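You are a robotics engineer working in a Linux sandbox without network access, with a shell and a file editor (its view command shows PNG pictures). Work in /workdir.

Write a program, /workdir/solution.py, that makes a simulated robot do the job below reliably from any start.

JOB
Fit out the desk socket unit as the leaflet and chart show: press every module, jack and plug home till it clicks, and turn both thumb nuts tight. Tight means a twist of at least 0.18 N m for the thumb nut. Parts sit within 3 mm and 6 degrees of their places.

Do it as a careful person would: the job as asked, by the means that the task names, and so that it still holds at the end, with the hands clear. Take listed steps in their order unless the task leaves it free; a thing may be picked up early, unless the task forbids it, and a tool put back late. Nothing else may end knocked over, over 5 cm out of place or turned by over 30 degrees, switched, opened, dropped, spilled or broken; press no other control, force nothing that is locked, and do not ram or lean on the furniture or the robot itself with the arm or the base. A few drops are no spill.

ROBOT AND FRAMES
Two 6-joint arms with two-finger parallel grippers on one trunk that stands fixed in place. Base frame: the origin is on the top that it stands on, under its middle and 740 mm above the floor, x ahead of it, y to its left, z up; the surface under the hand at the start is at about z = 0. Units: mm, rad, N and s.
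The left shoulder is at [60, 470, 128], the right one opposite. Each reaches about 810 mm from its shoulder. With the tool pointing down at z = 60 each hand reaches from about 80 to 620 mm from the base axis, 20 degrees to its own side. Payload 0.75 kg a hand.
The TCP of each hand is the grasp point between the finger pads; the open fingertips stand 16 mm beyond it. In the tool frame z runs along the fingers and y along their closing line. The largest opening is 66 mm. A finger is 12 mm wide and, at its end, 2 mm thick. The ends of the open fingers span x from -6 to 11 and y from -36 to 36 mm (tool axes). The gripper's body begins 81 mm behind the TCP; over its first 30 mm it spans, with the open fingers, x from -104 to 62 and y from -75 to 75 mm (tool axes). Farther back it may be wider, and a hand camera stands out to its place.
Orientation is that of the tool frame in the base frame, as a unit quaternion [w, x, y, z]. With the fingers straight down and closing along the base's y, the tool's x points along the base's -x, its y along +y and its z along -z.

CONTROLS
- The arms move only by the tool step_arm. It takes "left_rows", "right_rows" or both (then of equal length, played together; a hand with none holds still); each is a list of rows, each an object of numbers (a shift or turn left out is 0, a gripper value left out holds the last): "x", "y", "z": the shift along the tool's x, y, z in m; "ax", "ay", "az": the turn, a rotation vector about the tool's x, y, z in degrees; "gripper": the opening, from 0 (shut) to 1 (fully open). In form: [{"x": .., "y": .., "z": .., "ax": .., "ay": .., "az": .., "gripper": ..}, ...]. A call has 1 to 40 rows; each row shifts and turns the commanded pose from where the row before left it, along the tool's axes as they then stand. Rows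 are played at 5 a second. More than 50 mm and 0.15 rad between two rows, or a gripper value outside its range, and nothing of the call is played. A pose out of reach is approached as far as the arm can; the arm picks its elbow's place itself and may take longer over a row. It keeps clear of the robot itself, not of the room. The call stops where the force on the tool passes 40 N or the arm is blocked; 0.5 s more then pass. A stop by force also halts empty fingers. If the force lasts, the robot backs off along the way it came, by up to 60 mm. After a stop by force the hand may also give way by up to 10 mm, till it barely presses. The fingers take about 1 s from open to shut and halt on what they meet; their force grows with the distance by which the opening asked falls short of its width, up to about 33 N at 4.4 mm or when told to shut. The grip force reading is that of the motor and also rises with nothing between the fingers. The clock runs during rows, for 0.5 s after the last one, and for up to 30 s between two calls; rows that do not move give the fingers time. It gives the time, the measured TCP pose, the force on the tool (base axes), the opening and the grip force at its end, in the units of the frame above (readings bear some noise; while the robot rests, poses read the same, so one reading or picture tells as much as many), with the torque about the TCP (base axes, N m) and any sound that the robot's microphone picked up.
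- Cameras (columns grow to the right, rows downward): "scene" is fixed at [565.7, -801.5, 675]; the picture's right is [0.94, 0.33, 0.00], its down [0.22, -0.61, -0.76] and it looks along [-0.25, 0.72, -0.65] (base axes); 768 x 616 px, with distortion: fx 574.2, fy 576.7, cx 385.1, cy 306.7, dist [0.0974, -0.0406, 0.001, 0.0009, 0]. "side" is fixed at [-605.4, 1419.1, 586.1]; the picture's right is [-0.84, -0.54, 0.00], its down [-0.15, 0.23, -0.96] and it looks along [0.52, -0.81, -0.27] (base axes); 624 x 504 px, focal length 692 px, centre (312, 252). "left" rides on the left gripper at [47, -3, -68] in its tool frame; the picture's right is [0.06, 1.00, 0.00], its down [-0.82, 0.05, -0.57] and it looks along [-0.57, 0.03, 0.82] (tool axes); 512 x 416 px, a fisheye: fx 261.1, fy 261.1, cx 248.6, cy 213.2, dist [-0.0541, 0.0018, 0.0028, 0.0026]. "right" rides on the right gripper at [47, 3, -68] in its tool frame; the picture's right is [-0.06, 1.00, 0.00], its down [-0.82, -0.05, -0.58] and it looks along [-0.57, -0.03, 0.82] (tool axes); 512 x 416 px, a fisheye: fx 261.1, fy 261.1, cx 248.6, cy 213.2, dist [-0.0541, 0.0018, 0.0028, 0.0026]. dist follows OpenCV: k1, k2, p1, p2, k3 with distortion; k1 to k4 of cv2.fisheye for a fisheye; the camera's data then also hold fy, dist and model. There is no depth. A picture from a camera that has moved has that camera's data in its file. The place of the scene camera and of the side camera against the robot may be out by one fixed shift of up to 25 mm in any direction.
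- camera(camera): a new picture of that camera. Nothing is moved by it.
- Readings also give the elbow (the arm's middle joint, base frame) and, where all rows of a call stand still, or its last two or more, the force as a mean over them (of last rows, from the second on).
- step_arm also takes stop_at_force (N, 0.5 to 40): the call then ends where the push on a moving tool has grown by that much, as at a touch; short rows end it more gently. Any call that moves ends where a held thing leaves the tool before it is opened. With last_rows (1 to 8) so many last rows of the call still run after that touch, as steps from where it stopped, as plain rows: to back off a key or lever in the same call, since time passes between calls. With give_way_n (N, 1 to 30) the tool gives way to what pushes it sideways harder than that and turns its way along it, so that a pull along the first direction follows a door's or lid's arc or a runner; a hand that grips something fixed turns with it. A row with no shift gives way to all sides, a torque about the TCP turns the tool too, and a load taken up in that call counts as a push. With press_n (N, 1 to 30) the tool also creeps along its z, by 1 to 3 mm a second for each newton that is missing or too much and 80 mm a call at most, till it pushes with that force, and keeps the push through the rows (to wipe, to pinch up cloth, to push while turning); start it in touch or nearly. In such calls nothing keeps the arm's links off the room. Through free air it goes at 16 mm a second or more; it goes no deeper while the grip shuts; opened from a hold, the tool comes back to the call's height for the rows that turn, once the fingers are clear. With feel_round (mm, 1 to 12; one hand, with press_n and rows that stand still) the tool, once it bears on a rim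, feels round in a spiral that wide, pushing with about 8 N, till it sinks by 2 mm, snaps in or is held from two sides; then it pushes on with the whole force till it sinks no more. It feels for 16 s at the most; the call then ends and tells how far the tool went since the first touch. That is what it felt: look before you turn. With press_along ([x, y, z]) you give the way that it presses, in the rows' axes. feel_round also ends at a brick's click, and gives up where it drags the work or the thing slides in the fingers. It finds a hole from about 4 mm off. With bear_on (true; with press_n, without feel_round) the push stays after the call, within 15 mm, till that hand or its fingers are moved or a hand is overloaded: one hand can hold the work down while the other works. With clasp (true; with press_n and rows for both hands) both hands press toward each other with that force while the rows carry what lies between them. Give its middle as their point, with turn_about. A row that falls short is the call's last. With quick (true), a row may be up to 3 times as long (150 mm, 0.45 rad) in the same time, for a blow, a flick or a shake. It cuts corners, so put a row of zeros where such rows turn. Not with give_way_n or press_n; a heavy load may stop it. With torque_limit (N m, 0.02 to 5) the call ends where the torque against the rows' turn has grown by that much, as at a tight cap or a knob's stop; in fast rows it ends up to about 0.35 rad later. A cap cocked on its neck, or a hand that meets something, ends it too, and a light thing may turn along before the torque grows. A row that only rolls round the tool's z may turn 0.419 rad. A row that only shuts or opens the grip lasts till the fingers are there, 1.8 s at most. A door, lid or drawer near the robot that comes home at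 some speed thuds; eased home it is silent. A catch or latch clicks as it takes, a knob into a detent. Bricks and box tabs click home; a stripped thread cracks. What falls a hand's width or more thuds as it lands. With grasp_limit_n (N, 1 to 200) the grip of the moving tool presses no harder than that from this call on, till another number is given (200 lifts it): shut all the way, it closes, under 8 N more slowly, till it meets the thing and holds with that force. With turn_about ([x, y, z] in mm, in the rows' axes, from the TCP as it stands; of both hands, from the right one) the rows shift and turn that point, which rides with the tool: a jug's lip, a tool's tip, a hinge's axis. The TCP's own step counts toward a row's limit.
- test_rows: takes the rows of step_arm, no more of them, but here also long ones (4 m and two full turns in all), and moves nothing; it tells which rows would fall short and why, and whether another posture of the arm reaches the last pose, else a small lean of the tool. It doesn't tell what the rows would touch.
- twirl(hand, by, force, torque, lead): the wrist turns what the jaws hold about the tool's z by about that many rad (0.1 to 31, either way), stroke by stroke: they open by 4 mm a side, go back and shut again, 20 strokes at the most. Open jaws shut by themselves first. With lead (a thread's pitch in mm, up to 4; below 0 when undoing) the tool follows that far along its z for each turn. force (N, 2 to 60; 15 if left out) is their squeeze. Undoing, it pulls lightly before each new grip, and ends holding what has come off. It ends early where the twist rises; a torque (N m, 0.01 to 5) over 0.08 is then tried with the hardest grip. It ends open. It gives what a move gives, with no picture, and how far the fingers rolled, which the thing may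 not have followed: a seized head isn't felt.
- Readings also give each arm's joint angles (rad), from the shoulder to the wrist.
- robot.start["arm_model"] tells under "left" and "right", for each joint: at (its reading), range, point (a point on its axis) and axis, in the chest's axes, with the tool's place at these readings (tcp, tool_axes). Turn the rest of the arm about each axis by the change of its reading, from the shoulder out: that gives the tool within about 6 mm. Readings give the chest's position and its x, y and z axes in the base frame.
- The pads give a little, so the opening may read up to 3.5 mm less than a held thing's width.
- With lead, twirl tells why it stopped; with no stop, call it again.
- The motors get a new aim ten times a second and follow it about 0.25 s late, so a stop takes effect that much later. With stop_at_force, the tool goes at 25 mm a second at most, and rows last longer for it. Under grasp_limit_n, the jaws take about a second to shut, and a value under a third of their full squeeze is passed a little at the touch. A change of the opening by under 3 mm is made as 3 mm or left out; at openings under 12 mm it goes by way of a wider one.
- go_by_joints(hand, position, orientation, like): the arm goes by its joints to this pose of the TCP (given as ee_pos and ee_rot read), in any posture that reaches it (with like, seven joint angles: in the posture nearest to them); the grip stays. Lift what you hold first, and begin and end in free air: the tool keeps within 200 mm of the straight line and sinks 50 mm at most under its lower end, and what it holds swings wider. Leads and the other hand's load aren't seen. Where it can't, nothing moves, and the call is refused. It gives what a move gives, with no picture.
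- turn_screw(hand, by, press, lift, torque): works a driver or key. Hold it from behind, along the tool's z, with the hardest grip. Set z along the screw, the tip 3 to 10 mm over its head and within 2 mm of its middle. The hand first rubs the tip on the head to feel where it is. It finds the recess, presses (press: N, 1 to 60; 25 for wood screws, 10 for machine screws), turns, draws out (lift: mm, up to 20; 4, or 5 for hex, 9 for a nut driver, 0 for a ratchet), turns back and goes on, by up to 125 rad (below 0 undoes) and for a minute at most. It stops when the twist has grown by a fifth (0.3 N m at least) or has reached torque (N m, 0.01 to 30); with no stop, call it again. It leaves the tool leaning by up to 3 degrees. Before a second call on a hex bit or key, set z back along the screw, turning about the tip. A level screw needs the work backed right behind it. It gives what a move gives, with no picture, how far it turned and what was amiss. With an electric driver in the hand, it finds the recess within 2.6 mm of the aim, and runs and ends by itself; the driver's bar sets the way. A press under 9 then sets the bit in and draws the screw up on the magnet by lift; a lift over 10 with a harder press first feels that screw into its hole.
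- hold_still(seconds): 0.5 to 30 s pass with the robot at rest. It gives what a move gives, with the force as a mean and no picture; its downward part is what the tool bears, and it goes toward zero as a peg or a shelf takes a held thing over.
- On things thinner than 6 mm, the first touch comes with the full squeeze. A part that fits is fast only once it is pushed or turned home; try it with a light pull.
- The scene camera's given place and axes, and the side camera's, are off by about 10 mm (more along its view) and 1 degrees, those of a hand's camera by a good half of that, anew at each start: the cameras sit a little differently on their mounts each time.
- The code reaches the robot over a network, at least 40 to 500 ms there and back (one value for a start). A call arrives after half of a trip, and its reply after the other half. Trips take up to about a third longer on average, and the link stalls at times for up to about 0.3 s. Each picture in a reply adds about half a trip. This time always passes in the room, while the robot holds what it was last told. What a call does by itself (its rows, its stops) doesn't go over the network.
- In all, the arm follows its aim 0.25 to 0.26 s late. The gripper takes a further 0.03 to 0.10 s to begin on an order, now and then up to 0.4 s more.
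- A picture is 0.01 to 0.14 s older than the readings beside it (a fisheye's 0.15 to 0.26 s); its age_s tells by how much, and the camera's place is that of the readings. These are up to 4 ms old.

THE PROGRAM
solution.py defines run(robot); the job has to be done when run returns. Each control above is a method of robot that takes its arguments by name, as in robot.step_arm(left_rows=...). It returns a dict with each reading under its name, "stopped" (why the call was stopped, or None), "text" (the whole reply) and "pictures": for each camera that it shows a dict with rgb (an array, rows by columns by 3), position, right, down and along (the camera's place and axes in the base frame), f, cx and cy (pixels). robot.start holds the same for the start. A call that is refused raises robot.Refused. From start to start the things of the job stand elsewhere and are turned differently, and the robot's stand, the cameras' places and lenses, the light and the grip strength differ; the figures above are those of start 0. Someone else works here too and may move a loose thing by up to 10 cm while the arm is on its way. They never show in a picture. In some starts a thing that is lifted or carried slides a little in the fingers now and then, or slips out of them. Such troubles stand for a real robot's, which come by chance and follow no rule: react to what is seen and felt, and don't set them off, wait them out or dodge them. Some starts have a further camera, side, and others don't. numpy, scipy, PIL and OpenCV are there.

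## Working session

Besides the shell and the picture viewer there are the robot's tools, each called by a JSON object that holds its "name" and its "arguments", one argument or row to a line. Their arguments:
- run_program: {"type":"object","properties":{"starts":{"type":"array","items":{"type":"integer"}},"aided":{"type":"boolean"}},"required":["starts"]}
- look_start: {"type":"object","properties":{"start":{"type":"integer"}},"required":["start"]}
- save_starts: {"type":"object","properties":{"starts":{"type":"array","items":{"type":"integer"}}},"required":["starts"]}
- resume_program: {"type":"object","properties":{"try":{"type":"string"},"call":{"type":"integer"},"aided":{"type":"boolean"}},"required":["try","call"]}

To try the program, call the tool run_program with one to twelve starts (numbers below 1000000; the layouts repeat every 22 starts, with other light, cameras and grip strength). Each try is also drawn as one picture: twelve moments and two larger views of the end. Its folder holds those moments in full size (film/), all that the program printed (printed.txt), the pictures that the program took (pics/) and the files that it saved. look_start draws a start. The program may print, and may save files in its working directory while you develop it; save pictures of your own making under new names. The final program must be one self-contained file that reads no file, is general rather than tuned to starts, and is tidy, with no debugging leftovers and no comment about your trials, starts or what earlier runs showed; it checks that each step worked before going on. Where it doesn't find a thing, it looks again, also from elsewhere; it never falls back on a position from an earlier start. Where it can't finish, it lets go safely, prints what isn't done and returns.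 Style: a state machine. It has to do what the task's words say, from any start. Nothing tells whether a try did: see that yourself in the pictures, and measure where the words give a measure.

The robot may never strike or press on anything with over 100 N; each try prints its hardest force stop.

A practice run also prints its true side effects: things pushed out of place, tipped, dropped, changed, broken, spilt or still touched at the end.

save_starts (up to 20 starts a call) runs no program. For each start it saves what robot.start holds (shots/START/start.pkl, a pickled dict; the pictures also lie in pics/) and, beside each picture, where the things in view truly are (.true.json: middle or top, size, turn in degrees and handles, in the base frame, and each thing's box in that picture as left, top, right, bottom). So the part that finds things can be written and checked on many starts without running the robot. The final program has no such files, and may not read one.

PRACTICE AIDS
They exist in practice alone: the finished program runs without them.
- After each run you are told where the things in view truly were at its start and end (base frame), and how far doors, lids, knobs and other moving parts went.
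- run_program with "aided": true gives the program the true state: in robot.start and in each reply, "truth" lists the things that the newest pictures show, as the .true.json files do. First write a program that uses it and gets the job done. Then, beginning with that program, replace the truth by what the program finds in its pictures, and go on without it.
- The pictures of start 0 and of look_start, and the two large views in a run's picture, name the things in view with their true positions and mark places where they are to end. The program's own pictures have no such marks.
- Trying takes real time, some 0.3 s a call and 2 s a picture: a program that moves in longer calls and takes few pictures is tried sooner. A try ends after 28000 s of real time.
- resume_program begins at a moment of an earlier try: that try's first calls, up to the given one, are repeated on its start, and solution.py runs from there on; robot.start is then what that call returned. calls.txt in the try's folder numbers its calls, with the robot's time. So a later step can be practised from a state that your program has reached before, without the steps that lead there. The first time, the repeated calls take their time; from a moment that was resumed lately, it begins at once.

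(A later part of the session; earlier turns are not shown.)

```bash
cd /workdir && sed -n 330,630p src/k_job.py
```

```text
            log("  push", force, "%.1f" % apply(arm.tool, TIP)[2], arm.force)
            if not whole:
                break
        self.body.relax(arm)

    def sight_hole(self, view, seat):
        """Where the arm has to put its load for it to be at seat, by a view of both."""
        thing, mouth = self.thing, apply(inv(self.room.unit), seat[:3, 3]) + EZ * self.thing.kind.depth
        return self.body.sight_place(view, mouth, [(thing.shape, view.tool @ self.arm.grasp)], None if self.plan.aside else thing.host) @ seat

    def is_in(self, arm, seat):
        """Whether the held thing has clicked, or is seen to have entered its hole. Sets its pose if so."""
        body, thing, height = self.body, self.thing, 0.0
        if not self.listen():
            view = body.look(arm)
            body.sight_load(arm, view)
            off = difference(view.tool @ arm.seeming_grasp, self.sight_hole(view, seat))
            log("  in?", off * (1, 1, 1, 57, 57, 57))
            height = off[2]
            if norm(off[:2]) > 3 or norm(off[3:5]) > rad(10) or height > thing.kind.depth - np.clip(0.33 * thing.kind.depth, 3, 9):
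                return False
        thing.pose, thing.merit, thing.entered, thing.presses = lifted(seat, max(height, 0)), SURE, not self.plan.aside, 0
        return True

    def insert(self):
        """Bring the thing over its hole as the camera sees both, and feel it in."""
        body, arm, thing, (seat, opening) = self.body, self.arm, self.thing, self.detail
        depth, self.attempt, thing.offered = thing.kind.depth, (arm.hand, seat @ inv(arm.grasp)), True
        inward, gentle = unit((shoulder(arm.hand) - seat[:3, 3]) * (1, 1, 0)), thing.on_trial or thing.kind is NUT or self.plan.aside
        body.park(body.other(arm))
        body.travel(arm, lifted(seat, depth + 38) @ inv(arm.grasp))
        for _ in range(3):
            body.slide(arm, lifted(seat, depth + 14) @ inv(arm.grasp))
            view = body.look(arm)
            if not body.sight_load(arm, view):
                body.withdraw(arm, 25, EZ)
                return State.CHECK_HOLD
            found, offset = self.sight_hole(view, seat), OFFSETS[thing.misses % len(OFFSETS)] @ np.array([inward, np.cross(EZ, inward)])
            body.hover(arm, shifted(found, EZ * (depth + 2.5) + offset) @ inv(arm.grasp), arm.grasp[:3, 3], 0.9)
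            log("  over", (arm.tool @ arm.grasp - found)[:3, 3] - EZ * depth, inward)
            self.feel(arm, 6 if gentle else 8)
            log("  felt", (arm.tool @ arm.grasp - found)[:3, 3], arm.force)
            if not (gentle or self.listen()) and (arm.tool @ arm.grasp - found)[2, 3] < depth - 1.5:
                self.feel(arm, 20)
                log("  felt", (arm.tool @ arm.grasp - found)[:3, 3], arm.force)
            if self.is_in(arm, seat):
                self.let_go({arm: opening}, 30, 25 * self.plan.aside)
                return State.CHOOSE if self.plan.aside else State.INSPECT
            thing.misses, height = thing.misses + 1, (arm.tool @ arm.grasp - found)[2, 3]
            body.withdraw(arm, max(20, depth + 22 - height), EZ)
            if arm.doubt > arm.leeway or height > depth + 3:
                break
        raise Trouble("it does not go in")

    def inspect(self):
        """A part is home when it has clicked and is seen to sit low."""
        thing = self.thing
        seat = self.room.seat_near(thing, thing.pose)
        merit, _ = self.body.sight_seated(self.body.look(self.arm), thing)
        if self.listen() and ((thing.pose - seat)[2, 3] < 1.8 or thing.presses > 0):
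            thing.pose, thing.home = seat, True
            if thing.host:
                thing.host.proven = True
        elif merit < 0.56 and not thing.clicked:
            thing.lose(seat[:3, 3])
        elif thing.presses > 2:
            thing.entered = False
        self.body.withdraw(self.arm, 25, EZ)
        return State.CHOOSE

    def come_over(self, point, width, turns):
        """Bring the best placed hand, upright, over a point of the thing in its seat. Returns its pose there, as it sees it."""
        body, thing, options = self.body, self.thing, []
        tools = np.array([tool_at(apply(thing.pose, point), self.room.unit[:3, :3] @ rot_z(rad(turn)) @ EY, -EZ) for turn in turns])
        gaps = clearance(gripper_hulls(width), tools, self.room.blocks([thing]), 8)
        for arm in self.arms:
            q = arm.geometry.rough_joints(tools)
            costs = strain(q) + strain(arm.geometry.rough_joints(lifted(tools, 30))) + crowding(gaps) + 0.1 * np.nan_to_num(np.abs(q - arm.q)).sum(1)
            options.append((costs.min(), arm, tools[costs.argmin()]))
        cost, self.arm, goal = min(options, key=lambda option: option[0])
        if not np.isfinite(cost):
            raise Trouble("no hand gets there")
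        body.park(body.other(self.arm))
        body.travel(self.arm, lifted(goal, 30), width)
        merit, error = body.sight_seated(body.look(self.arm), thing)
        if merit < 0.56 and not thing.clicked:
            thing.lose(thing.middle)
            raise Trouble("it is not in its seat")
        return error @ tool_at(apply(thing.pose, point), goal[:3, 1], -EZ)

    def press(self):
        """Press a part home with the fingertips."""
        thing = self.thing
        thing.presses += 1
        top = EZ * (42 if thing.kind is MODULE else thing.shape.hi[2])
        goal = self.come_over(top, thing.kind.straddle, (0, 180) if thing.kind.straddle else (0, 90, 180, 270))
        self.body.slide(self.arm, lifted(goal, 1), 5)
        clicked, thing.clicked = thing.clicked, False
        self.push(self.arm, apply(goal, TIP), PRESSES[:2] if clicked else PRESSES)
        thing.clicked = self.listen() or clicked
        self.body.withdraw(self.arm, 30)
        self.body.grip({self.arm: 50})
        return State.INSPECT

    def gauge(self):
        """Feel how high a part stands in a twofold module. In its own hole it rests on the catch, or else clicks when pressed;
        if it does neither, the module has to be turned round."""
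        body, thing, host = self.body, self.thing, self.thing.host
        thing.presses += 1
        goal, arm = self.come_over(EZ * thing.shape.hi[2], MODULE.straddle, (0, 180)), self.arm
        goal, rise = lifted(goal, (self.room.seat_near(thing, thing.pose) - thing.pose)[2, 3]), thing.shape.hi[2] - thing.kind.depth
        face = body.touch(arm, lifted(goal, -rise))
        body.slide(arm, lifted(goal, 12))
        body.grip({arm: thing.kind.straddle})
        goal = lifted(goal, face + rise - apply(goal, TIP)[2])
        low, high = thing.kind.catch
        body.slide(arm, goal, 3)
        for forces in ((7,), PRESSES)[not thing.on_trial:]:
            self.push(arm, apply(goal, TIP), forces)
            proud = body.touch(arm, goal) - face - rise
            log("  proud %.2f" % proud)
            if low < proud < high or self.listen():
                break
        host.proven = self.listen() or -1.5 < proud < high
        if -1.5 < proud < low and not thing.clicked:
            host.pose, host.turns, host.entered, host.home = self.room.seats(host)[0] @ pose(R=tipped(2, 180)), 1, False, False
        body.withdraw(arm, 30)
        body.grip({arm: 50})
        return State.INSPECT

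    def stroke(self, arm, goal, squeeze, angle, step, torque):
        """Take the nut anew and turn it on by an angle. Returns whether the twist rose to a torque (N m) on the way."""
        body, end = self.body, 2.8 * SIDE[arm.hand]
        body.grip({arm: NUT_OPENING})
        if abs(arm.q[5] + end) < angle + 0.05:
            body.roll(arm, SIDE[arm.hand] * (arm.q[5] - end), 0.41)
        goal = min(goal @ pose(R=rot_z(circle_steps(0.5))), key=lambda T: norm(T - arm.tool))
        if norm((goal - arm.tool)[:3, 3]) > 1.5:
            body.hover(arm, goal, np.zeros(3), 1.5)
        body.grip({arm: 0}, squeeze)
        log("  stroke", arm.width, arm.squeeze, (arm.tool - goal)[:3, 3], "%.2f" % arm.q[5], "%.2f" % arm.torque[2])
        if abs(arm.width - 24.3) > 2.5:
            raise Trouble("the nut is not between the fingers")
        stopped = not body.roll(arm, angle, step, torque_limit=torque)
        log("  turned", arm.width, arm.squeeze, (arm.tool - goal)[:3, 3], "%.2f" % arm.q[5], "%.2f" % arm.torque[2], arm.force)
        return stopped

    def tighten(self):
        """Run a thumb nut down with a light grip, then turn it with a firm one. It is home when the twist has risen and it sits low."""
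        body, nut = self.body, self.thing
        seat = lifted(self.room.seats(nut)[0], -NUT_TRAVEL)
        goal = self.come_over(EZ * (5.5 + (seat - nut.pose)[2, 3]), NUT_OPENING + 4, range(0, 360, 30)) @ pose((TIP[0], 0, 0))
        arm = self.arm
        self.reach(arm, goal)
        any(self.stroke(arm, goal, 18, 5.5, 0.4, 0.1) for _ in range(10))
        stops = itertools.accumulate(self.stroke(arm, goal, 200, 1.2, 0.04, torque) for torque in TIGHTENING)
        tight = 2 in stops
        body.grip({arm: NUT_OPENING + 4})
        body.withdraw(arm, 30, EZ)
        body.sight_seated(body.look(arm), nut)
        if tight and (nut.pose - seat)[2, 3] < 3:
            nut.pose, nut.home = seat, True
        return State.CHOOSE

    def take_frame(self):
        """Take the frame by both ends."""
        body, frame, seat, grasps = self.body, self.thing, self.room.seats(self.thing)[0], {}
        frame.pose = max(frame.pose @ pose(R=rot_z(circle_steps(180))), key=lambda T: T[1, 1])
        for arm in self.arms:
            side, ends = SIDE[arm.hand], np.array([165, 175, 155, 185, 145, 135, 125])
            tools = np.array([tool_at(np.array([0, side * y, 3.0]), side * EX, -EZ) for y in ends])
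            costs = access(arm, np.array([frame.pose, seat])[:, None] @ tools, 58.2, self.room.blocks([frame]), 45, frame.mishaps)[0]
            tool, sighted = tools[np.argmin(np.minimum(costs, 50).sum(0) + np.abs(ends - 165) / 40)], frame.pose
            self.attempt = arm.hand, frame.pose @ tool
            body.travel(arm, lifted(frame.pose @ tool, 42), OPENING)
            for reach in (7, 2):
                view, others = body.look(arm), self.room.shapes([frame])
                starts = [sighted] + best_starts([view], frame.shape, [sighted], level_shifts(reach, 1), 1, others, 150)
                fit = best_fit([view], frame.shape, starts, firm((2, 2, 0.6), 0.4, lever=(sighted @ tool - sighted)[:3, 3]), others)
                log("  frame %.2f" % fit.score, tool[1, 3], difference(fit.T, sighted) * (1, 1, 1, 57, 57, 57))
                show(view, "frame", frame, fit.T, tool[:3, 3])
                if fit.score < 0.4:
                    frame.lose(frame.middle)
                    raise Trouble("the frame is no longer there")
                sighted = fit.T
                body.hover(arm, lifted(sighted @ tool, 13), TIP, 1.3)
            self.reach(arm, sighted @ tool)
            grasps[arm] = inv(arm.tool) @ sighted
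        body.grip({arm: 0 for arm in self.arms})
        if any(abs(arm.width - 57.7) > 2.5 for arm in self.arms):
            body.grip({arm: OPENING for arm in self.arms})
            raise Trouble("the fingers did not shut on the frame")
        for arm in self.arms:
            arm.hold(frame, grasps[arm], arm.width)
        self.detail = frame.pose
        frame.lose(frame.middle)
        return State.SET_FRAME

    def set_frame(self):
        """Carry the frame over the studs, and feel each end onto its own."""
        body, frame, start, seat = self.body, self.thing, self.detail, self.room.seats(self.thing)[0]
        holes, studs = {arm: EY * STUD_Y * SIDE[arm.hand] for arm in self.arms}, {}
        top = max([STUD_TOP + 4] + [apply(t.pose, t.shape.corners)[:, 2].max() for t in self.room.placed() if t.entered])
        held, over = {arm: inv(start) @ arm.tool for arm in self.arms}, lifted(seat, top + 10 - HOUSING_TOP)

        def carry(A, B, count):
            body.follow({arm: [arm.joints(nudged(A, difference(B, A) * k / count) @ held[arm]) for k in range(1, count + 1)] for arm in self.arms})

        def gap(arm):
            return apply(arm.tool @ arm.grasp, holes[arm]) - studs[arm]

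        raised = lifted(start, (over - start)[2, 3])
        carry(start, raised, 8)
        carry(raised, over, 10)
        for _ in range(3):
            for arm in self.arms:
                view = body.look(arm)
                T = view.tool @ arm.grasp
                fit = fit_shape([view], frame.shape, T, firm(1.3, 1.0, lever=T[:3, :3] @ holes[arm]), self.room.shapes())
                arm.grasp = inv(view.tool) @ fit.T
                studs[arm] = apply(body.sight_place(view, holes[arm] + EZ * 50, [(frame.shape, fit.T)]) @ seat, holes[arm])
                log("  frame %.2f" % fit.score, gap(arm))
            body.follow({arm: [arm.joints(shifted(arm.tool, (EZ * (FRAME.depth + 2) - gap(arm)) * k / 4)) for k in range(1, 5)] for arm in self.arms})
            for arm in self.arms * 3:
                if gap(arm)[2] > 1.0:
                    self.feel(arm, 8)
                    log("  felt", *[gap(a) for a in self.arms])
            if max(gap(arm)[2] for arm in self.arms) < 8:
                break
            body.follow({arm: [arm.joints(lifted(arm.tool, (FRAME.depth + 12 - gap(arm)[2]) * k / 8)) for k in range(1, 9)] for arm in self.arms})
        else:
            carry(over, raised, 10)
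            carry(raised, start, 10)
            frame.pose = start
            self.let_go({arm: OPENING for arm in self.arms})
            return State.CHOOSE
        body.play({arm: [arm.command] * 10 for arm in self.arms}, press_n=10)
        log("  pressed", *[gap(a) for a in self.arms])
        frame.pose, heights = seat, []
        self.let_go({arm: OPENING for arm in self.arms}, 35, 0)
        for arm in self.arms:
            view = body.look(arm)
            body.sight_place(view, holes[arm] + EZ * 50, [])
            fit = best_fit([view], frame.shape, lifted(seat, np.array([[0], [3], [7]])), firm((0.5, 0.5, 2), 0.7, lever=holes[arm]), self.room.shapes([frame]))
            heights.append((apply(fit.T, holes[arm]) - apply(seat, holes[arm]))[2] if fit.score > 0.35 else np.inf)
            show(view, "seated", frame, fit.T, holes[arm])
            body.withdraw(arm, 25, EZ)
        log("  frame heights", heights)
        frame.home = max(heights) < 2.5
        return State.CHOOSE

    def recover(self):
        """Back off, and see what the hands still hold."""
        body = self.body
        body.call("hold_still", seconds=1.0)
        if self.thing and self.attempt:
            self.thing.mishaps.append(self.attempt)
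        dropped = [arm for arm in self.arms if arm.load and arm.width < EMPTY]
        for arm in dropped:
            arm.load.lose(apply(arm.tool, TIP))
            arm.load = None
        holders = [arm for arm in self.arms if arm.load]
        if holders and holders[0].load.kind is FRAME:
            self.put_off(holders)
            holders = []
        elif len(holders) > 1:
            self.let_go({body.other(self.arm): body.other(self.arm).width + 2 * PASS_SLACK}, 0, 0)
            holders = [self.arm]
        for arm in self.arms:
            if arm not in holders and (arm.tool[2, 3] < 120 or norm((arm.tool - body.other(arm).tool)[:3, 3]) < 80):
                body.withdraw(arm, 55)
        if not holders:
            return State.SURVEY if self.room.unexplored else State.CHOOSE
        self.arm = holders[0]
        if self.listen() and self.thing.kind is not NUT:
            self.thing.pose = self.room.seat_near(self.thing, self.arm.tool @ self.arm.grasp)
            self.thing.entered = True
            self.let_go({self.arm: self.arm.width + 9}, 30, 0)
            return State.INSPECT
        if self.arm.tool[2, 3] < 140:
            body.withdraw(self.arm, 35, EZ)
        return State.DECIDE if self.failed is State.CHECK_HOLD else State.CHECK_HOLD

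    def finish(self):
        holders = [arm for arm in self.arms if arm.load]
        if holders:
            self.put_off(holders)
        for arm in self.arms:
            self.body.park(arm)
        return State.END


def run(robot):
    Job(robot).run()
```

```bash
cd /workdir && cat src/b_vision.py
```

```text
# ---------------------------------------------------------------- pictures

TONES = 100
FAINT = 0.045


class View:
    """One picture, in logarithmic tones, with its lens. T is the camera's pose (x right, y down, z along)."""

    def __init__(self, picture):
        self.height, self.width = picture["rgb"].shape[:2]
        self.focal = np.array([picture["f"], picture.get("fy", picture["f"])], float)
        self.centre = np.array([picture["cx"], picture["cy"]], float)
        self.dist = np.array(picture.get("dist", np.zeros(5)), float)
        self.fisheye = picture.get("model") == "fisheye"
        u, _, vt = np.linalg.svd(np.array([picture["right"], picture["down"], picture["along"]], float).T)
        self.T = pose(picture["position"], u @ vt)
        tone = cv2.GaussianBlur(np.log1p(picture["rgb"].astype(np.float32) / 24), (0, 0), 0.6)
        self.tone = np.round(tone * TONES).astype(np.uint8)
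        self.maps = None
        self.free = np.zeros((self.height, self.width), np.uint8)
        self.free[3:-3, 3:-3] = 1
        if self.fisheye:
            y, x = np.ogrid[:self.height, :self.width]
            self.free[np.hypot(x - self.centre[0], y - self.centre[1]) > 262] = 0

    def pixels(self, P):
        """Pixels of points given in the camera's axes."""
        k = self.dist
        if self.fisheye:
            r = np.hypot(P[..., 0], P[..., 1]) + 1e-9
            t = np.arctan2(r, P[..., 2])
            s = np.minimum(t * t, 2.0)
            xy = P[..., :2] * (t * (1 + s * (k[0] + s * (k[1] + s * (k[2] + s * k[3])))) / r)[..., None]
        else:
            xy = P[..., :2] / np.maximum(P[..., 2:], 1.0)
            x, y = xy[..., 0], xy[..., 1]
            s = np.minimum(x * x + y * y, 1.2)
            gain = 1 + s * (k[0] + s * (k[1] + s * k[4]))
            xy = np.stack([x * gain + 2 * k[2] * x * y + k[3] * (s + 2 * x * x),
                           y * gain + 2 * k[3] * x * y + k[2] * (s + 2 * y * y)], -1)
        return xy * self.focal + self.centre

    def project(self, P):
        return self.pixels((np.asarray(P, float) - self.T[:3, 3]) @ self.T[:3, :3])

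    def rays(self, uv):
        """Unit rays through pixels, in the outer axes."""
        uv = np.asarray(uv, float).reshape(-1, 1, 2)
        K = np.array([[self.focal[0], 0, self.centre[0]], [0, self.focal[1], self.centre[1]], [0, 0, 1]])
        undo = cv2.fisheye.undistortPoints if self.fisheye else cv2.undistortPoints
        xy = undo(uv, K, self.dist).reshape(-1, 2)
        return unit(np.c_[xy, np.ones(len(xy))]) @ self.T[:3, :3].T

    def on_plane(self, uv, z):
        d = self.rays(uv)
        return self.T[:3, 3] + d * ((z - self.T[2, 3]) / np.minimum(d[:, 2], -1e-3))[:, None]

    def is_free(self, uv):
        u = np.clip(uv[..., 0] + 0.5, 0, self.width - 1).astype(int)
        v = np.clip(uv[..., 1] + 0.5, 0, self.height - 1).astype(int)
        return self.free[v, u] > 0


def sample(image, uv):
    """Bilinear values of an image at pixels of any array shape."""
    flat = np.asarray(uv, np.float32).reshape(-1, 2)
    n = len(flat)
    padded = np.zeros((-(-max(n, 1) // 256) * 256, 2), np.float32)
    padded[:n] = flat
    out = cv2.remap(image, padded.reshape(-1, 256, 2), None, cv2.INTER_LINEAR, borderMode=cv2.BORDER_REPLICATE)
    return out.reshape(len(padded), -1)[:n].reshape(uv.shape[:-1] + image.shape[2:]).astype(np.float32)


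# ---------------------------------------------------------------- shapes

SHARP, CONTOUR, CREASE = range(3)


def box_corners(boxes):
    return np.stack([boxes[:, pick, (0, 1, 2)] for pick in np.ndindex(2, 2, 2)], 1)


class Shape:
    """A rigid thing: points on its edges for finding it, and boxes that fill it.

    A sharp edge shows when either of its faces does, a contour when just one does, a crease when both do."""

    def __init__(self, pitch):
        self.pitch = pitch
        self.rows, self.boxes, self.cores = [], [], []
        self.faces, self.rocker = [], False

    def edge(self, a, b, n1, n2=None, weight=1.0, style=SHARP):
        a, b = np.array(a, float), np.array(b, float)
        n = max(1, round(norm(b - a) / self.pitch))
        for i in range(n):
            self.rows.append(np.r_[a + (b - a) * (i + 0.5) / n, unit(b - a), n1, n1 if n2 is None else n2, weight, style])

    def solid(self, lo, hi, inset=0.2):
        self.boxes.append(np.array([lo, hi], float))
        self.cores.append(self.boxes[-1] + [[inset], [-inset]])

    def box(self, lo, hi, skip=(), solid=True, radius=0.0, weight=1.0):
        """A box with its twelve edges, less those of the faces named in skip (as "-z")."""
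        corners = np.array([lo, hi], float) + [[radius], [-radius]]
        for axis in range(3):
            i, j = [k for k in range(3) if k != axis]
            for si, sj in ((0, 0), (0, 1), (1, 0), (1, 1)):
                if "-+"[si] + "xyz"[i] in skip or "-+"[sj] + "xyz"[j] in skip:
                    continue
                ends = corners.copy()
                ends[:, i], ends[:, j] = corners[si, i], corners[sj, j]
                n1, n2 = np.eye(3)[i] * (2 * si - 1), np.eye(3)[j] * (2 * sj - 1)
                if not radius:
                    self.edge(*ends, n1, n2, weight)
                    continue
                fan = [n1 * math.cos(a) + n2 * math.sin(a) for a in np.linspace(0, math.pi / 2, 7)]
                for k in (1, 3, 5):
                    self.edge(*(ends + radius * fan[k]), fan[k - 1], fan[k + 1], weight, CONTOUR)
                self.edge(*(ends + radius * fan[3]), n1, n2, weight * 0.3, CREASE)
        if solid:
            self.solid(lo, hi, 0.2 + 0.33 * radius)

    def block(self, sx, sy, z0, z1, **options):
        self.box((-sx / 2, -sy / 2, z0), (sx / 2, sy / 2, z1), **options)

    def outline(self, points, normal, weight=1.0):
        for a, b in zip(points, np.roll(points, -1, axis=0)):
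            self.edge(a, b, normal, weight=weight)

    def rectangle(self, x, y, z, sx, sy, weight=1.0, up=1):
        self.outline([(x + i * sx / 2, y + j * sy / 2, z) for i, j in ((-1, -1), (1, -1), (1, 1), (-1, 1))], EZ * up, weight)

    def circle(self, x, y, z, diameter, weight=1.0, up=1, rim=False):
        n = max(12, round(math.pi * diameter / self.pitch))
        for a in (np.arange(n) + 0.5) * 2 * math.pi / n:
            out = rot_z(a)[:, 0]
            self.rows.append(np.r_[np.array([x, y, z]) + out * diameter / 2, np.cross(EZ, out), EZ * up,
                                   out if rim else EZ * up, weight, SHARP])

    def cylinder(self, x, y, z0, z1, diameter, rims=(1, -1), weight=1.0):
        for up in rims:
            self.circle(x, y, z1 if up > 0 else z0, diameter, weight, up, rim=True)
        step = 2 * math.pi / (24 if diameter > 10 else 12)
        for a in np.arange(0, 2 * math.pi - 1e-6, step):
            p = np.array([x, y, 0]) + rot_z(a)[:, 0] * diameter / 2
            self.edge(p + EZ * z0, p + EZ * z1, rot_z(a - step / 2)[:, 0], rot_z(a + step / 2)[:, 0], weight, CONTOUR)
        for a in (0.25, 0.6, 0.97, 1.32) if diameter > 10 else (0.785,):
            u, v = math.cos(a) * diameter / 2, math.sin(a) * diameter / 2
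            self.solid((x - u, y - v, z0), (x + u, y + v, z1))

    def done(self):
        rows = np.array(self.rows)
        self.points, self.tangents, self.n1, self.n2 = (rows[:, i:i + 3].copy() for i in (0, 3, 6, 9))
        self.weights, self.styles = rows[:, 12].copy(), rows[:, 13].astype(int)
        self.boxes, self.cores = np.array(self.boxes), np.array(self.cores)
        self.lo, self.hi = self.boxes[:, 0].min(0), self.boxes[:, 1].max(0)
        self.middle, self.radius = (self.lo + self.hi) / 2, norm(self.hi - self.lo) / 2
        self.corners = box_corners(self.boxes).reshape(-1, 3)
        sizes = self.boxes[:, 1] - self.boxes[:, 0]
        pick = np.searchsorted(np.cumsum(sizes.prod(1)), (np.arange(60) + 0.5) / 60 * sizes.prod(1).sum())
        scatter = np.outer(np.arange(60), (0.8192, 0.6710, 0.5497)) % 1 - 0.5
        self.inner = self.boxes.mean(1)[pick] + scatter * np.maximum(sizes[pick] - 3, 0)
        del self.rows
        return self

    def apart(self, A, B):
        """How far its corners are apart at the most between two poses."""
        return norm(apply(A, self.corners) - apply(B, self.corners), axis=1).max()

    def facing(self, eye):
        """Which edge points are turned to an eye given in the shape's axes."""
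        d = unit(eye - self.points)
        c1, c2 = (d * self.n1).sum(1), (d * self.n2).sum(1)
        return np.choose(self.styles, [np.maximum(c1, c2) > 0.08, (c1 > 0) != (c2 > 0), np.minimum(c1, c2) > 0.15])


def joined(parts, reach):
    """One shape from the edges near the origin of several, given as (shape, pose) and square to each other."""
    whole = Shape(2)
    for shape, T in parts:
        R = T[:3, :3].T
        rows = np.c_[apply(T, shape.points), shape.tangents @ R, shape.n1 @ R, shape.n2 @ R, shape.weights * shape.pitch / 2, shape.styles]
        whole.rows += list(rows[norm(rows[:, :3], axis=1) < reach])
        whole.boxes += list(np.sort(apply(T, shape.boxes), axis=1))
        whole.cores += list(np.sort(apply(T, shape.cores), axis=1))
    return whole.done()


def shaded(eye, points, boxes):
    """Which points have one of the boxes between them and the eye (all in the same axes)."""
    if not len(points):
        return np.zeros(0, bool)
    d = (points - eye).astype(np.float32)
    d[np.abs(d) < 1e-6] = 1e-6
    near, far = np.zeros((len(points), len(boxes)), np.float32), np.ones((len(points), len(boxes)), np.float32)
    lo, hi = (boxes[:, 0] - eye).astype(np.float32), (boxes[:, 1] - eye).astype(np.float32)
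    for k in range(3):
        t0, t1 = lo[:, k] / d[:, k:k + 1], hi[:, k] / d[:, k:k + 1]
        near, far = np.maximum(near, np.minimum(t0, t1)), np.minimum(far, np.maximum(t0, t1))
    return (near < far).any(1)


def in_sight(view, points, others):
    """Those of the other things, given as (shape, pose), that are near the lines from the camera to the points."""
    if not len(points) or not others:
        return []
    middle, eye = points.mean(0), view.T[:3, 3]
    line = middle - eye
    centres = np.array([T[:3, :3] @ shape.middle + T[:3, 3] for shape, T in others]) - eye
    off = norm(centres - np.clip(centres @ line / (line @ line), 0, 1)[:, None] * line, axis=1) - norm(points - middle, axis=1).max()
    return [other for other, distance in zip(others, off) if distance < other[0].radius]


def hidden(view, points, others):
    """Which points lie behind one of the other things."""
    out = np.zeros(len(points), bool)
    for shape, T in in_sight(view, points, others):
        back = inv(T)
        eye, local = apply(back, view.T[:3, 3]), apply(back, points)
        maybe = np.flatnonzero(shaded(eye, local, np.array([[shape.lo - 1, shape.hi + 1]])))
        out[maybe] |= shaded(eye, local[maybe], shape.cores)
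    return out


def seen_points(view, shape, T, others=(), most=600):
    """Indices of the edge points of a shape at T that the view shows."""
    eye = apply(inv(T), view.T[:3, 3])
    index = np.flatnonzero(shape.facing(eye))
    index = index[view.is_free(view.project(apply(T, shape.points[index])))]
    if len(index) > most:
        index = index[np.linspace(0, len(index) - 1, most).astype(int)]
    index = index[~shaded(eye, shape.points[index], shape.cores)]
    return index[~hidden(view, apply(T, shape.points[index]), others)]


# ---------------------------------------------------------------- fitting a shape to the edges of pictures

class Edges:
    """The steps of brightness that a view has across the edges of a shape at one pose."""

    def __init__(self, view, shape, T, index, reach):
        self.view = view
        local = shape.points[index]
        P = apply(T, local)
        uv = view.project(P)
        along = view.project(P + shape.tangents[index] @ T[:3, :3].T * 0.2) - uv
        length = norm(along, axis=1)
        along /= length[:, None] + 1e-9
        self.local, self.uv, self.across = local, uv, along[:, ::-1] * (1, -1)
        self.weight = shape.weights[index] * np.minimum(length * 5 * shape.pitch / 2, 1.0)
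        self.index = index
        half = int(math.ceil(reach / 0.75)) + 2
        steps = np.arange(-half, half + 1) * 0.75
        grid = uv[:, None] + self.across[:, None] * steps[:, None]
        profile = sum(sample(view.tone, grid + along[:, None] * s) for s in (-1.2, 0, 1.2)) / (3 * TONES)
        slope = norm(profile[:, 2:] - profile[:, :-2], axis=2) * (view.is_free(grid[:, 1:-1]))
        a, b, c = slope[:, :-2], slope[:, 1:-1], slope[:, 2:]
        peak = np.where((b > a) & (b >= c) & (a > 0) & (c > 0), b, 0)
        offset = steps[2:-2] + 0.75 * np.clip(0.5 * (a - c) / np.minimum(a - 2 * b + c, -1e-6), -0.5, 0.5)
        best = np.argsort(-peak, axis=1)[:, :4]
        self.offset = np.take_along_axis(offset, best, 1)
        strength = np.take_along_axis(peak, best, 1) ** 2
        self.strength = strength / (strength + FAINT ** 2)

    def misfit(self, T, spread):
        """For each point: the way to the likeliest step (pixels), how sure that is, and the pixels' gradient."""
        P = apply(T, self.local)
        uv = self.view.project(P)
        gap = self.offset - ((uv - self.uv) * self.across).sum(1)[:, None]
        trust = self.strength / (1 + (gap / spread) ** 2) ** 2
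        pick = trust.argmax(1)[:, None]
        gradient = ((self.view.project(P + np.eye(3)[:, None] * 0.1) - uv) * self.across).sum(2).T * 10
        return np.take_along_axis(gap, pick, 1)[:, 0], np.take_along_axis(trust, pick, 1)[:, 0], gradient, P


class Fit:
    """A fitted pose with its score (0 to 1), the weight of edge seen and the information in the pictures."""

    def __init__(self, T, score=0.0, seen=0.0, information=None):
        self.T, self.score, self.seen, self.information, self.merit = T, score, seen, information, 0.0


def fit_shape(views, shape, T, firmness, others=(), reaches=(6, 3, 2), anchor=None, most=600):
    """Move a shape from T until its edges lie on those of the views.

    firmness is the information (6 x 6, for a nudge of the pose) that ties it to anchor."""
    anchor = T if anchor is None else anchor
    fit = Fit(T)
    for reach in reaches:
        sets = [Edges(v, shape, T, seen_points(v, shape, T, others, most), reach) for v in views]
        sets = [e for e in sets if len(e.local) > 5]
        if not sets:
            return Fit(T)
        for spread in (reach * 0.7, reach * 0.5, max(reach * 0.35, 0.8)):
            H, g, hit, total = np.zeros((6, 6)), np.zeros(6), 0.0, 0.0
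            for edges in sets:
                gap, trust, gradient, P = edges.misfit(T, spread)
                J = np.c_[gradient, np.cross(P - T[:3, 3], gradient)]
                w = trust * edges.weight / max(spread, 1.0) ** 2
                H += J.T @ (J * w[:, None])
                g += J.T @ (gap * w)
                hit, total = hit + (trust * edges.weight).sum(), total + edges.weight.sum()
            T = nudged(T, np.linalg.solve(H + firmness, g + firmness @ difference(anchor, T)))
        fit = Fit(T, hit / max(total, 1e-6), total, H)
    return fit


def firm(shift, turn, R=np.eye(3), lever=(0, 0, 0)):
    """Information for standard deviations in mm and degrees along the axes R, at a point that lies at lever from the origin."""
    sd = np.r_[np.broadcast_to(shift, 3), np.radians(np.broadcast_to(turn, 3))]
    carry = np.eye(6)
    carry[:3, 3:] = np.cross(np.eye(3), lever).T
    carry = np.kron(np.eye(2), R.T) @ carry
    return carry.T @ np.diag(1 / sd ** 2) @ carry


# ---------------------------------------------------------------- searching for a shape

def edge_maps(view):
    """For eight directions, how much of an edge runs that way near each pixel of the picture at half size."""
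    if view.maps is None:
        gx, gy = (cv2.Sobel(view.tone, cv2.CV_32F, i, 1 - i, scale=0.19 / TONES) for i in (1, 0))
        xx, yy, xy = (gx * gx).sum(2), (gy * gy).sum(2), (gx * gy).sum(2)
        power = xx + yy
        level = power / (power + (1.3 * FAINT) ** 2) * view.free
        c, s = (xx - yy) / (power + 1e-9), 2 * xy / (power + 1e-9)
        maps = [cv2.GaussianBlur(level * (np.maximum(c * math.cos(a) + s * math.sin(a), 0) ** 2 - 0.15), (0, 0), 1.2)[::2, ::2]
                for a in circle_steps(45)]
        view.maps = np.clip(np.array(maps) * 127, -127, 127).astype(np.int8)
    return view.maps


def scan(views, shape, T, shifts, others=(), most=70):
    """How well a shape's outline lies on the edges of the views at each of many shifts from T."""
    scores, total = np.zeros(len(shifts)), 1e-6
    for view in views:
        maps, index = edge_maps(view), seen_points(view, shape, T, others, most)
        P = apply(T, shape.points[index])
        along = view.project(P + shape.tangents[index] @ T[:3, :3].T * 0.2) - view.project(P)
        weight = shape.weights[index] * np.minimum(norm(along, axis=1) * 2.5 * shape.pitch, 1.0)
        way = np.round(np.arctan2(-along[:, 0], along[:, 1]) / (math.pi / 8)).astype(int) % 8
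        local, moves = (a.astype(np.float32) for a in (apply(inv(view.T), P), shifts @ view.T[:3, :3]))
        for i in range(0, len(shifts), 400):
            uv = (view.pixels(local + moves[i:i + 400, None]) / 2 + 0.5).astype(int)
            scores[i:i + 400] += maps[way, np.clip(uv[..., 1], 0, maps.shape[1] - 1), np.clip(uv[..., 0], 0, maps.shape[2] - 1)] @ weight
        total += 127 * weight.sum()
    return scores / total


def level_shifts(reach, step, reach_y=None):
    """A square grid of shifts along x and y."""
    xs, ys = (np.arange(-(r // step), r // step + 1) * step for r in (reach, reach_y or reach))
    return np.stack(np.meshgrid(xs, ys, [0.0]), -1).reshape(-1, 3)


def best_starts(views, shape, poses, shifts, count, others=(), most=70, apart=4.0):
    """The few poses, unlike each other, that the scans of the given ones rate best."""
    rated = []
    for T in poses:
        scores = scan(views, shape, T, shifts, others, most)
        rated += [(scores[i], shifted(T, shifts[i])) for i in np.argsort(-scores)[:1 + len(shifts) // 100]]
    starts = []
    for _, T in sorted(rated, key=lambda r: -r[0]):
        if len(starts) < count and all(shape.apart(T, S) > apart for S in starts):
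            starts.append(T)
    return starts


def best_fit(views, shape, starts, firmness, others=(), **options):
    return max((fit_shape(views, shape, T, firmness, others, **options) for T in starts), key=lambda fit: fit.score)


def turned(T, point, degrees):
    """T turned about the upright through a point, by each of some angles."""
    return pose(point, rot_z(rad(degrees))) @ pose(-np.asarray(point)) @ T


# ---------------------------------------------------------------- colours

# Red less green, blue less green and brightness, in logarithmic tones against the table's: each a mean and a spread.
COLOURS = {"table": ((0, 0, -0.1), (0.025, 0.028, 0.35)), "white": ((-0.035, 0.08, 0.12), (0.025, 0.03, 0.25)),
           "grey": ((-0.06, 0.125, -0.25), (0.025, 0.03, 0.25)), "red": ((0.66, 0.05, -0.6), (0.18, 0.06, 0.3)),
           "black": ((-0.04, 0.1, -0.95), (0.03, 0.045, 0.35)), "yellow": ((0.14, -0.62, -0.15), (0.07, 0.24, 0.3)),
           "orange": ((0.46, -0.35, -0.3), (0.08, 0.16, 0.28)), "green": ((-0.5, -0.24, -0.48), (0.19, 0.12, 0.3)),
           "purple": ((0.21, 0.6, -0.32), (0.07, 0.16, 0.28))}
NEUTRAL = ("white", "grey", "black")


def tints(view, uv):
    tone = sample(view.tone, uv) / TONES
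    return np.stack([tone[..., 0] - tone[..., 1], tone[..., 2] - tone[..., 1], tone.mean(-1)], -1)


def colour_shares(view, uv):
    """For pixels, how likely each colour is: a dict of arrays."""
    tint = tints(view, uv) - view.table
    odds = {name: np.exp(-0.5 * (((tint - mean) / spread) ** 2).sum(-1)) for name, (mean, spread) in COLOURS.items()}
    total = sum(odds.values()) + 0.003
    shares = {name: value / total for name, value in odds.items()}
    plain = sum(shares[name] for name in NEUTRAL)
    return {name: 0.45 * plain + 0.55 * share if name in NEUTRAL else share for name, share in shares.items()}
```

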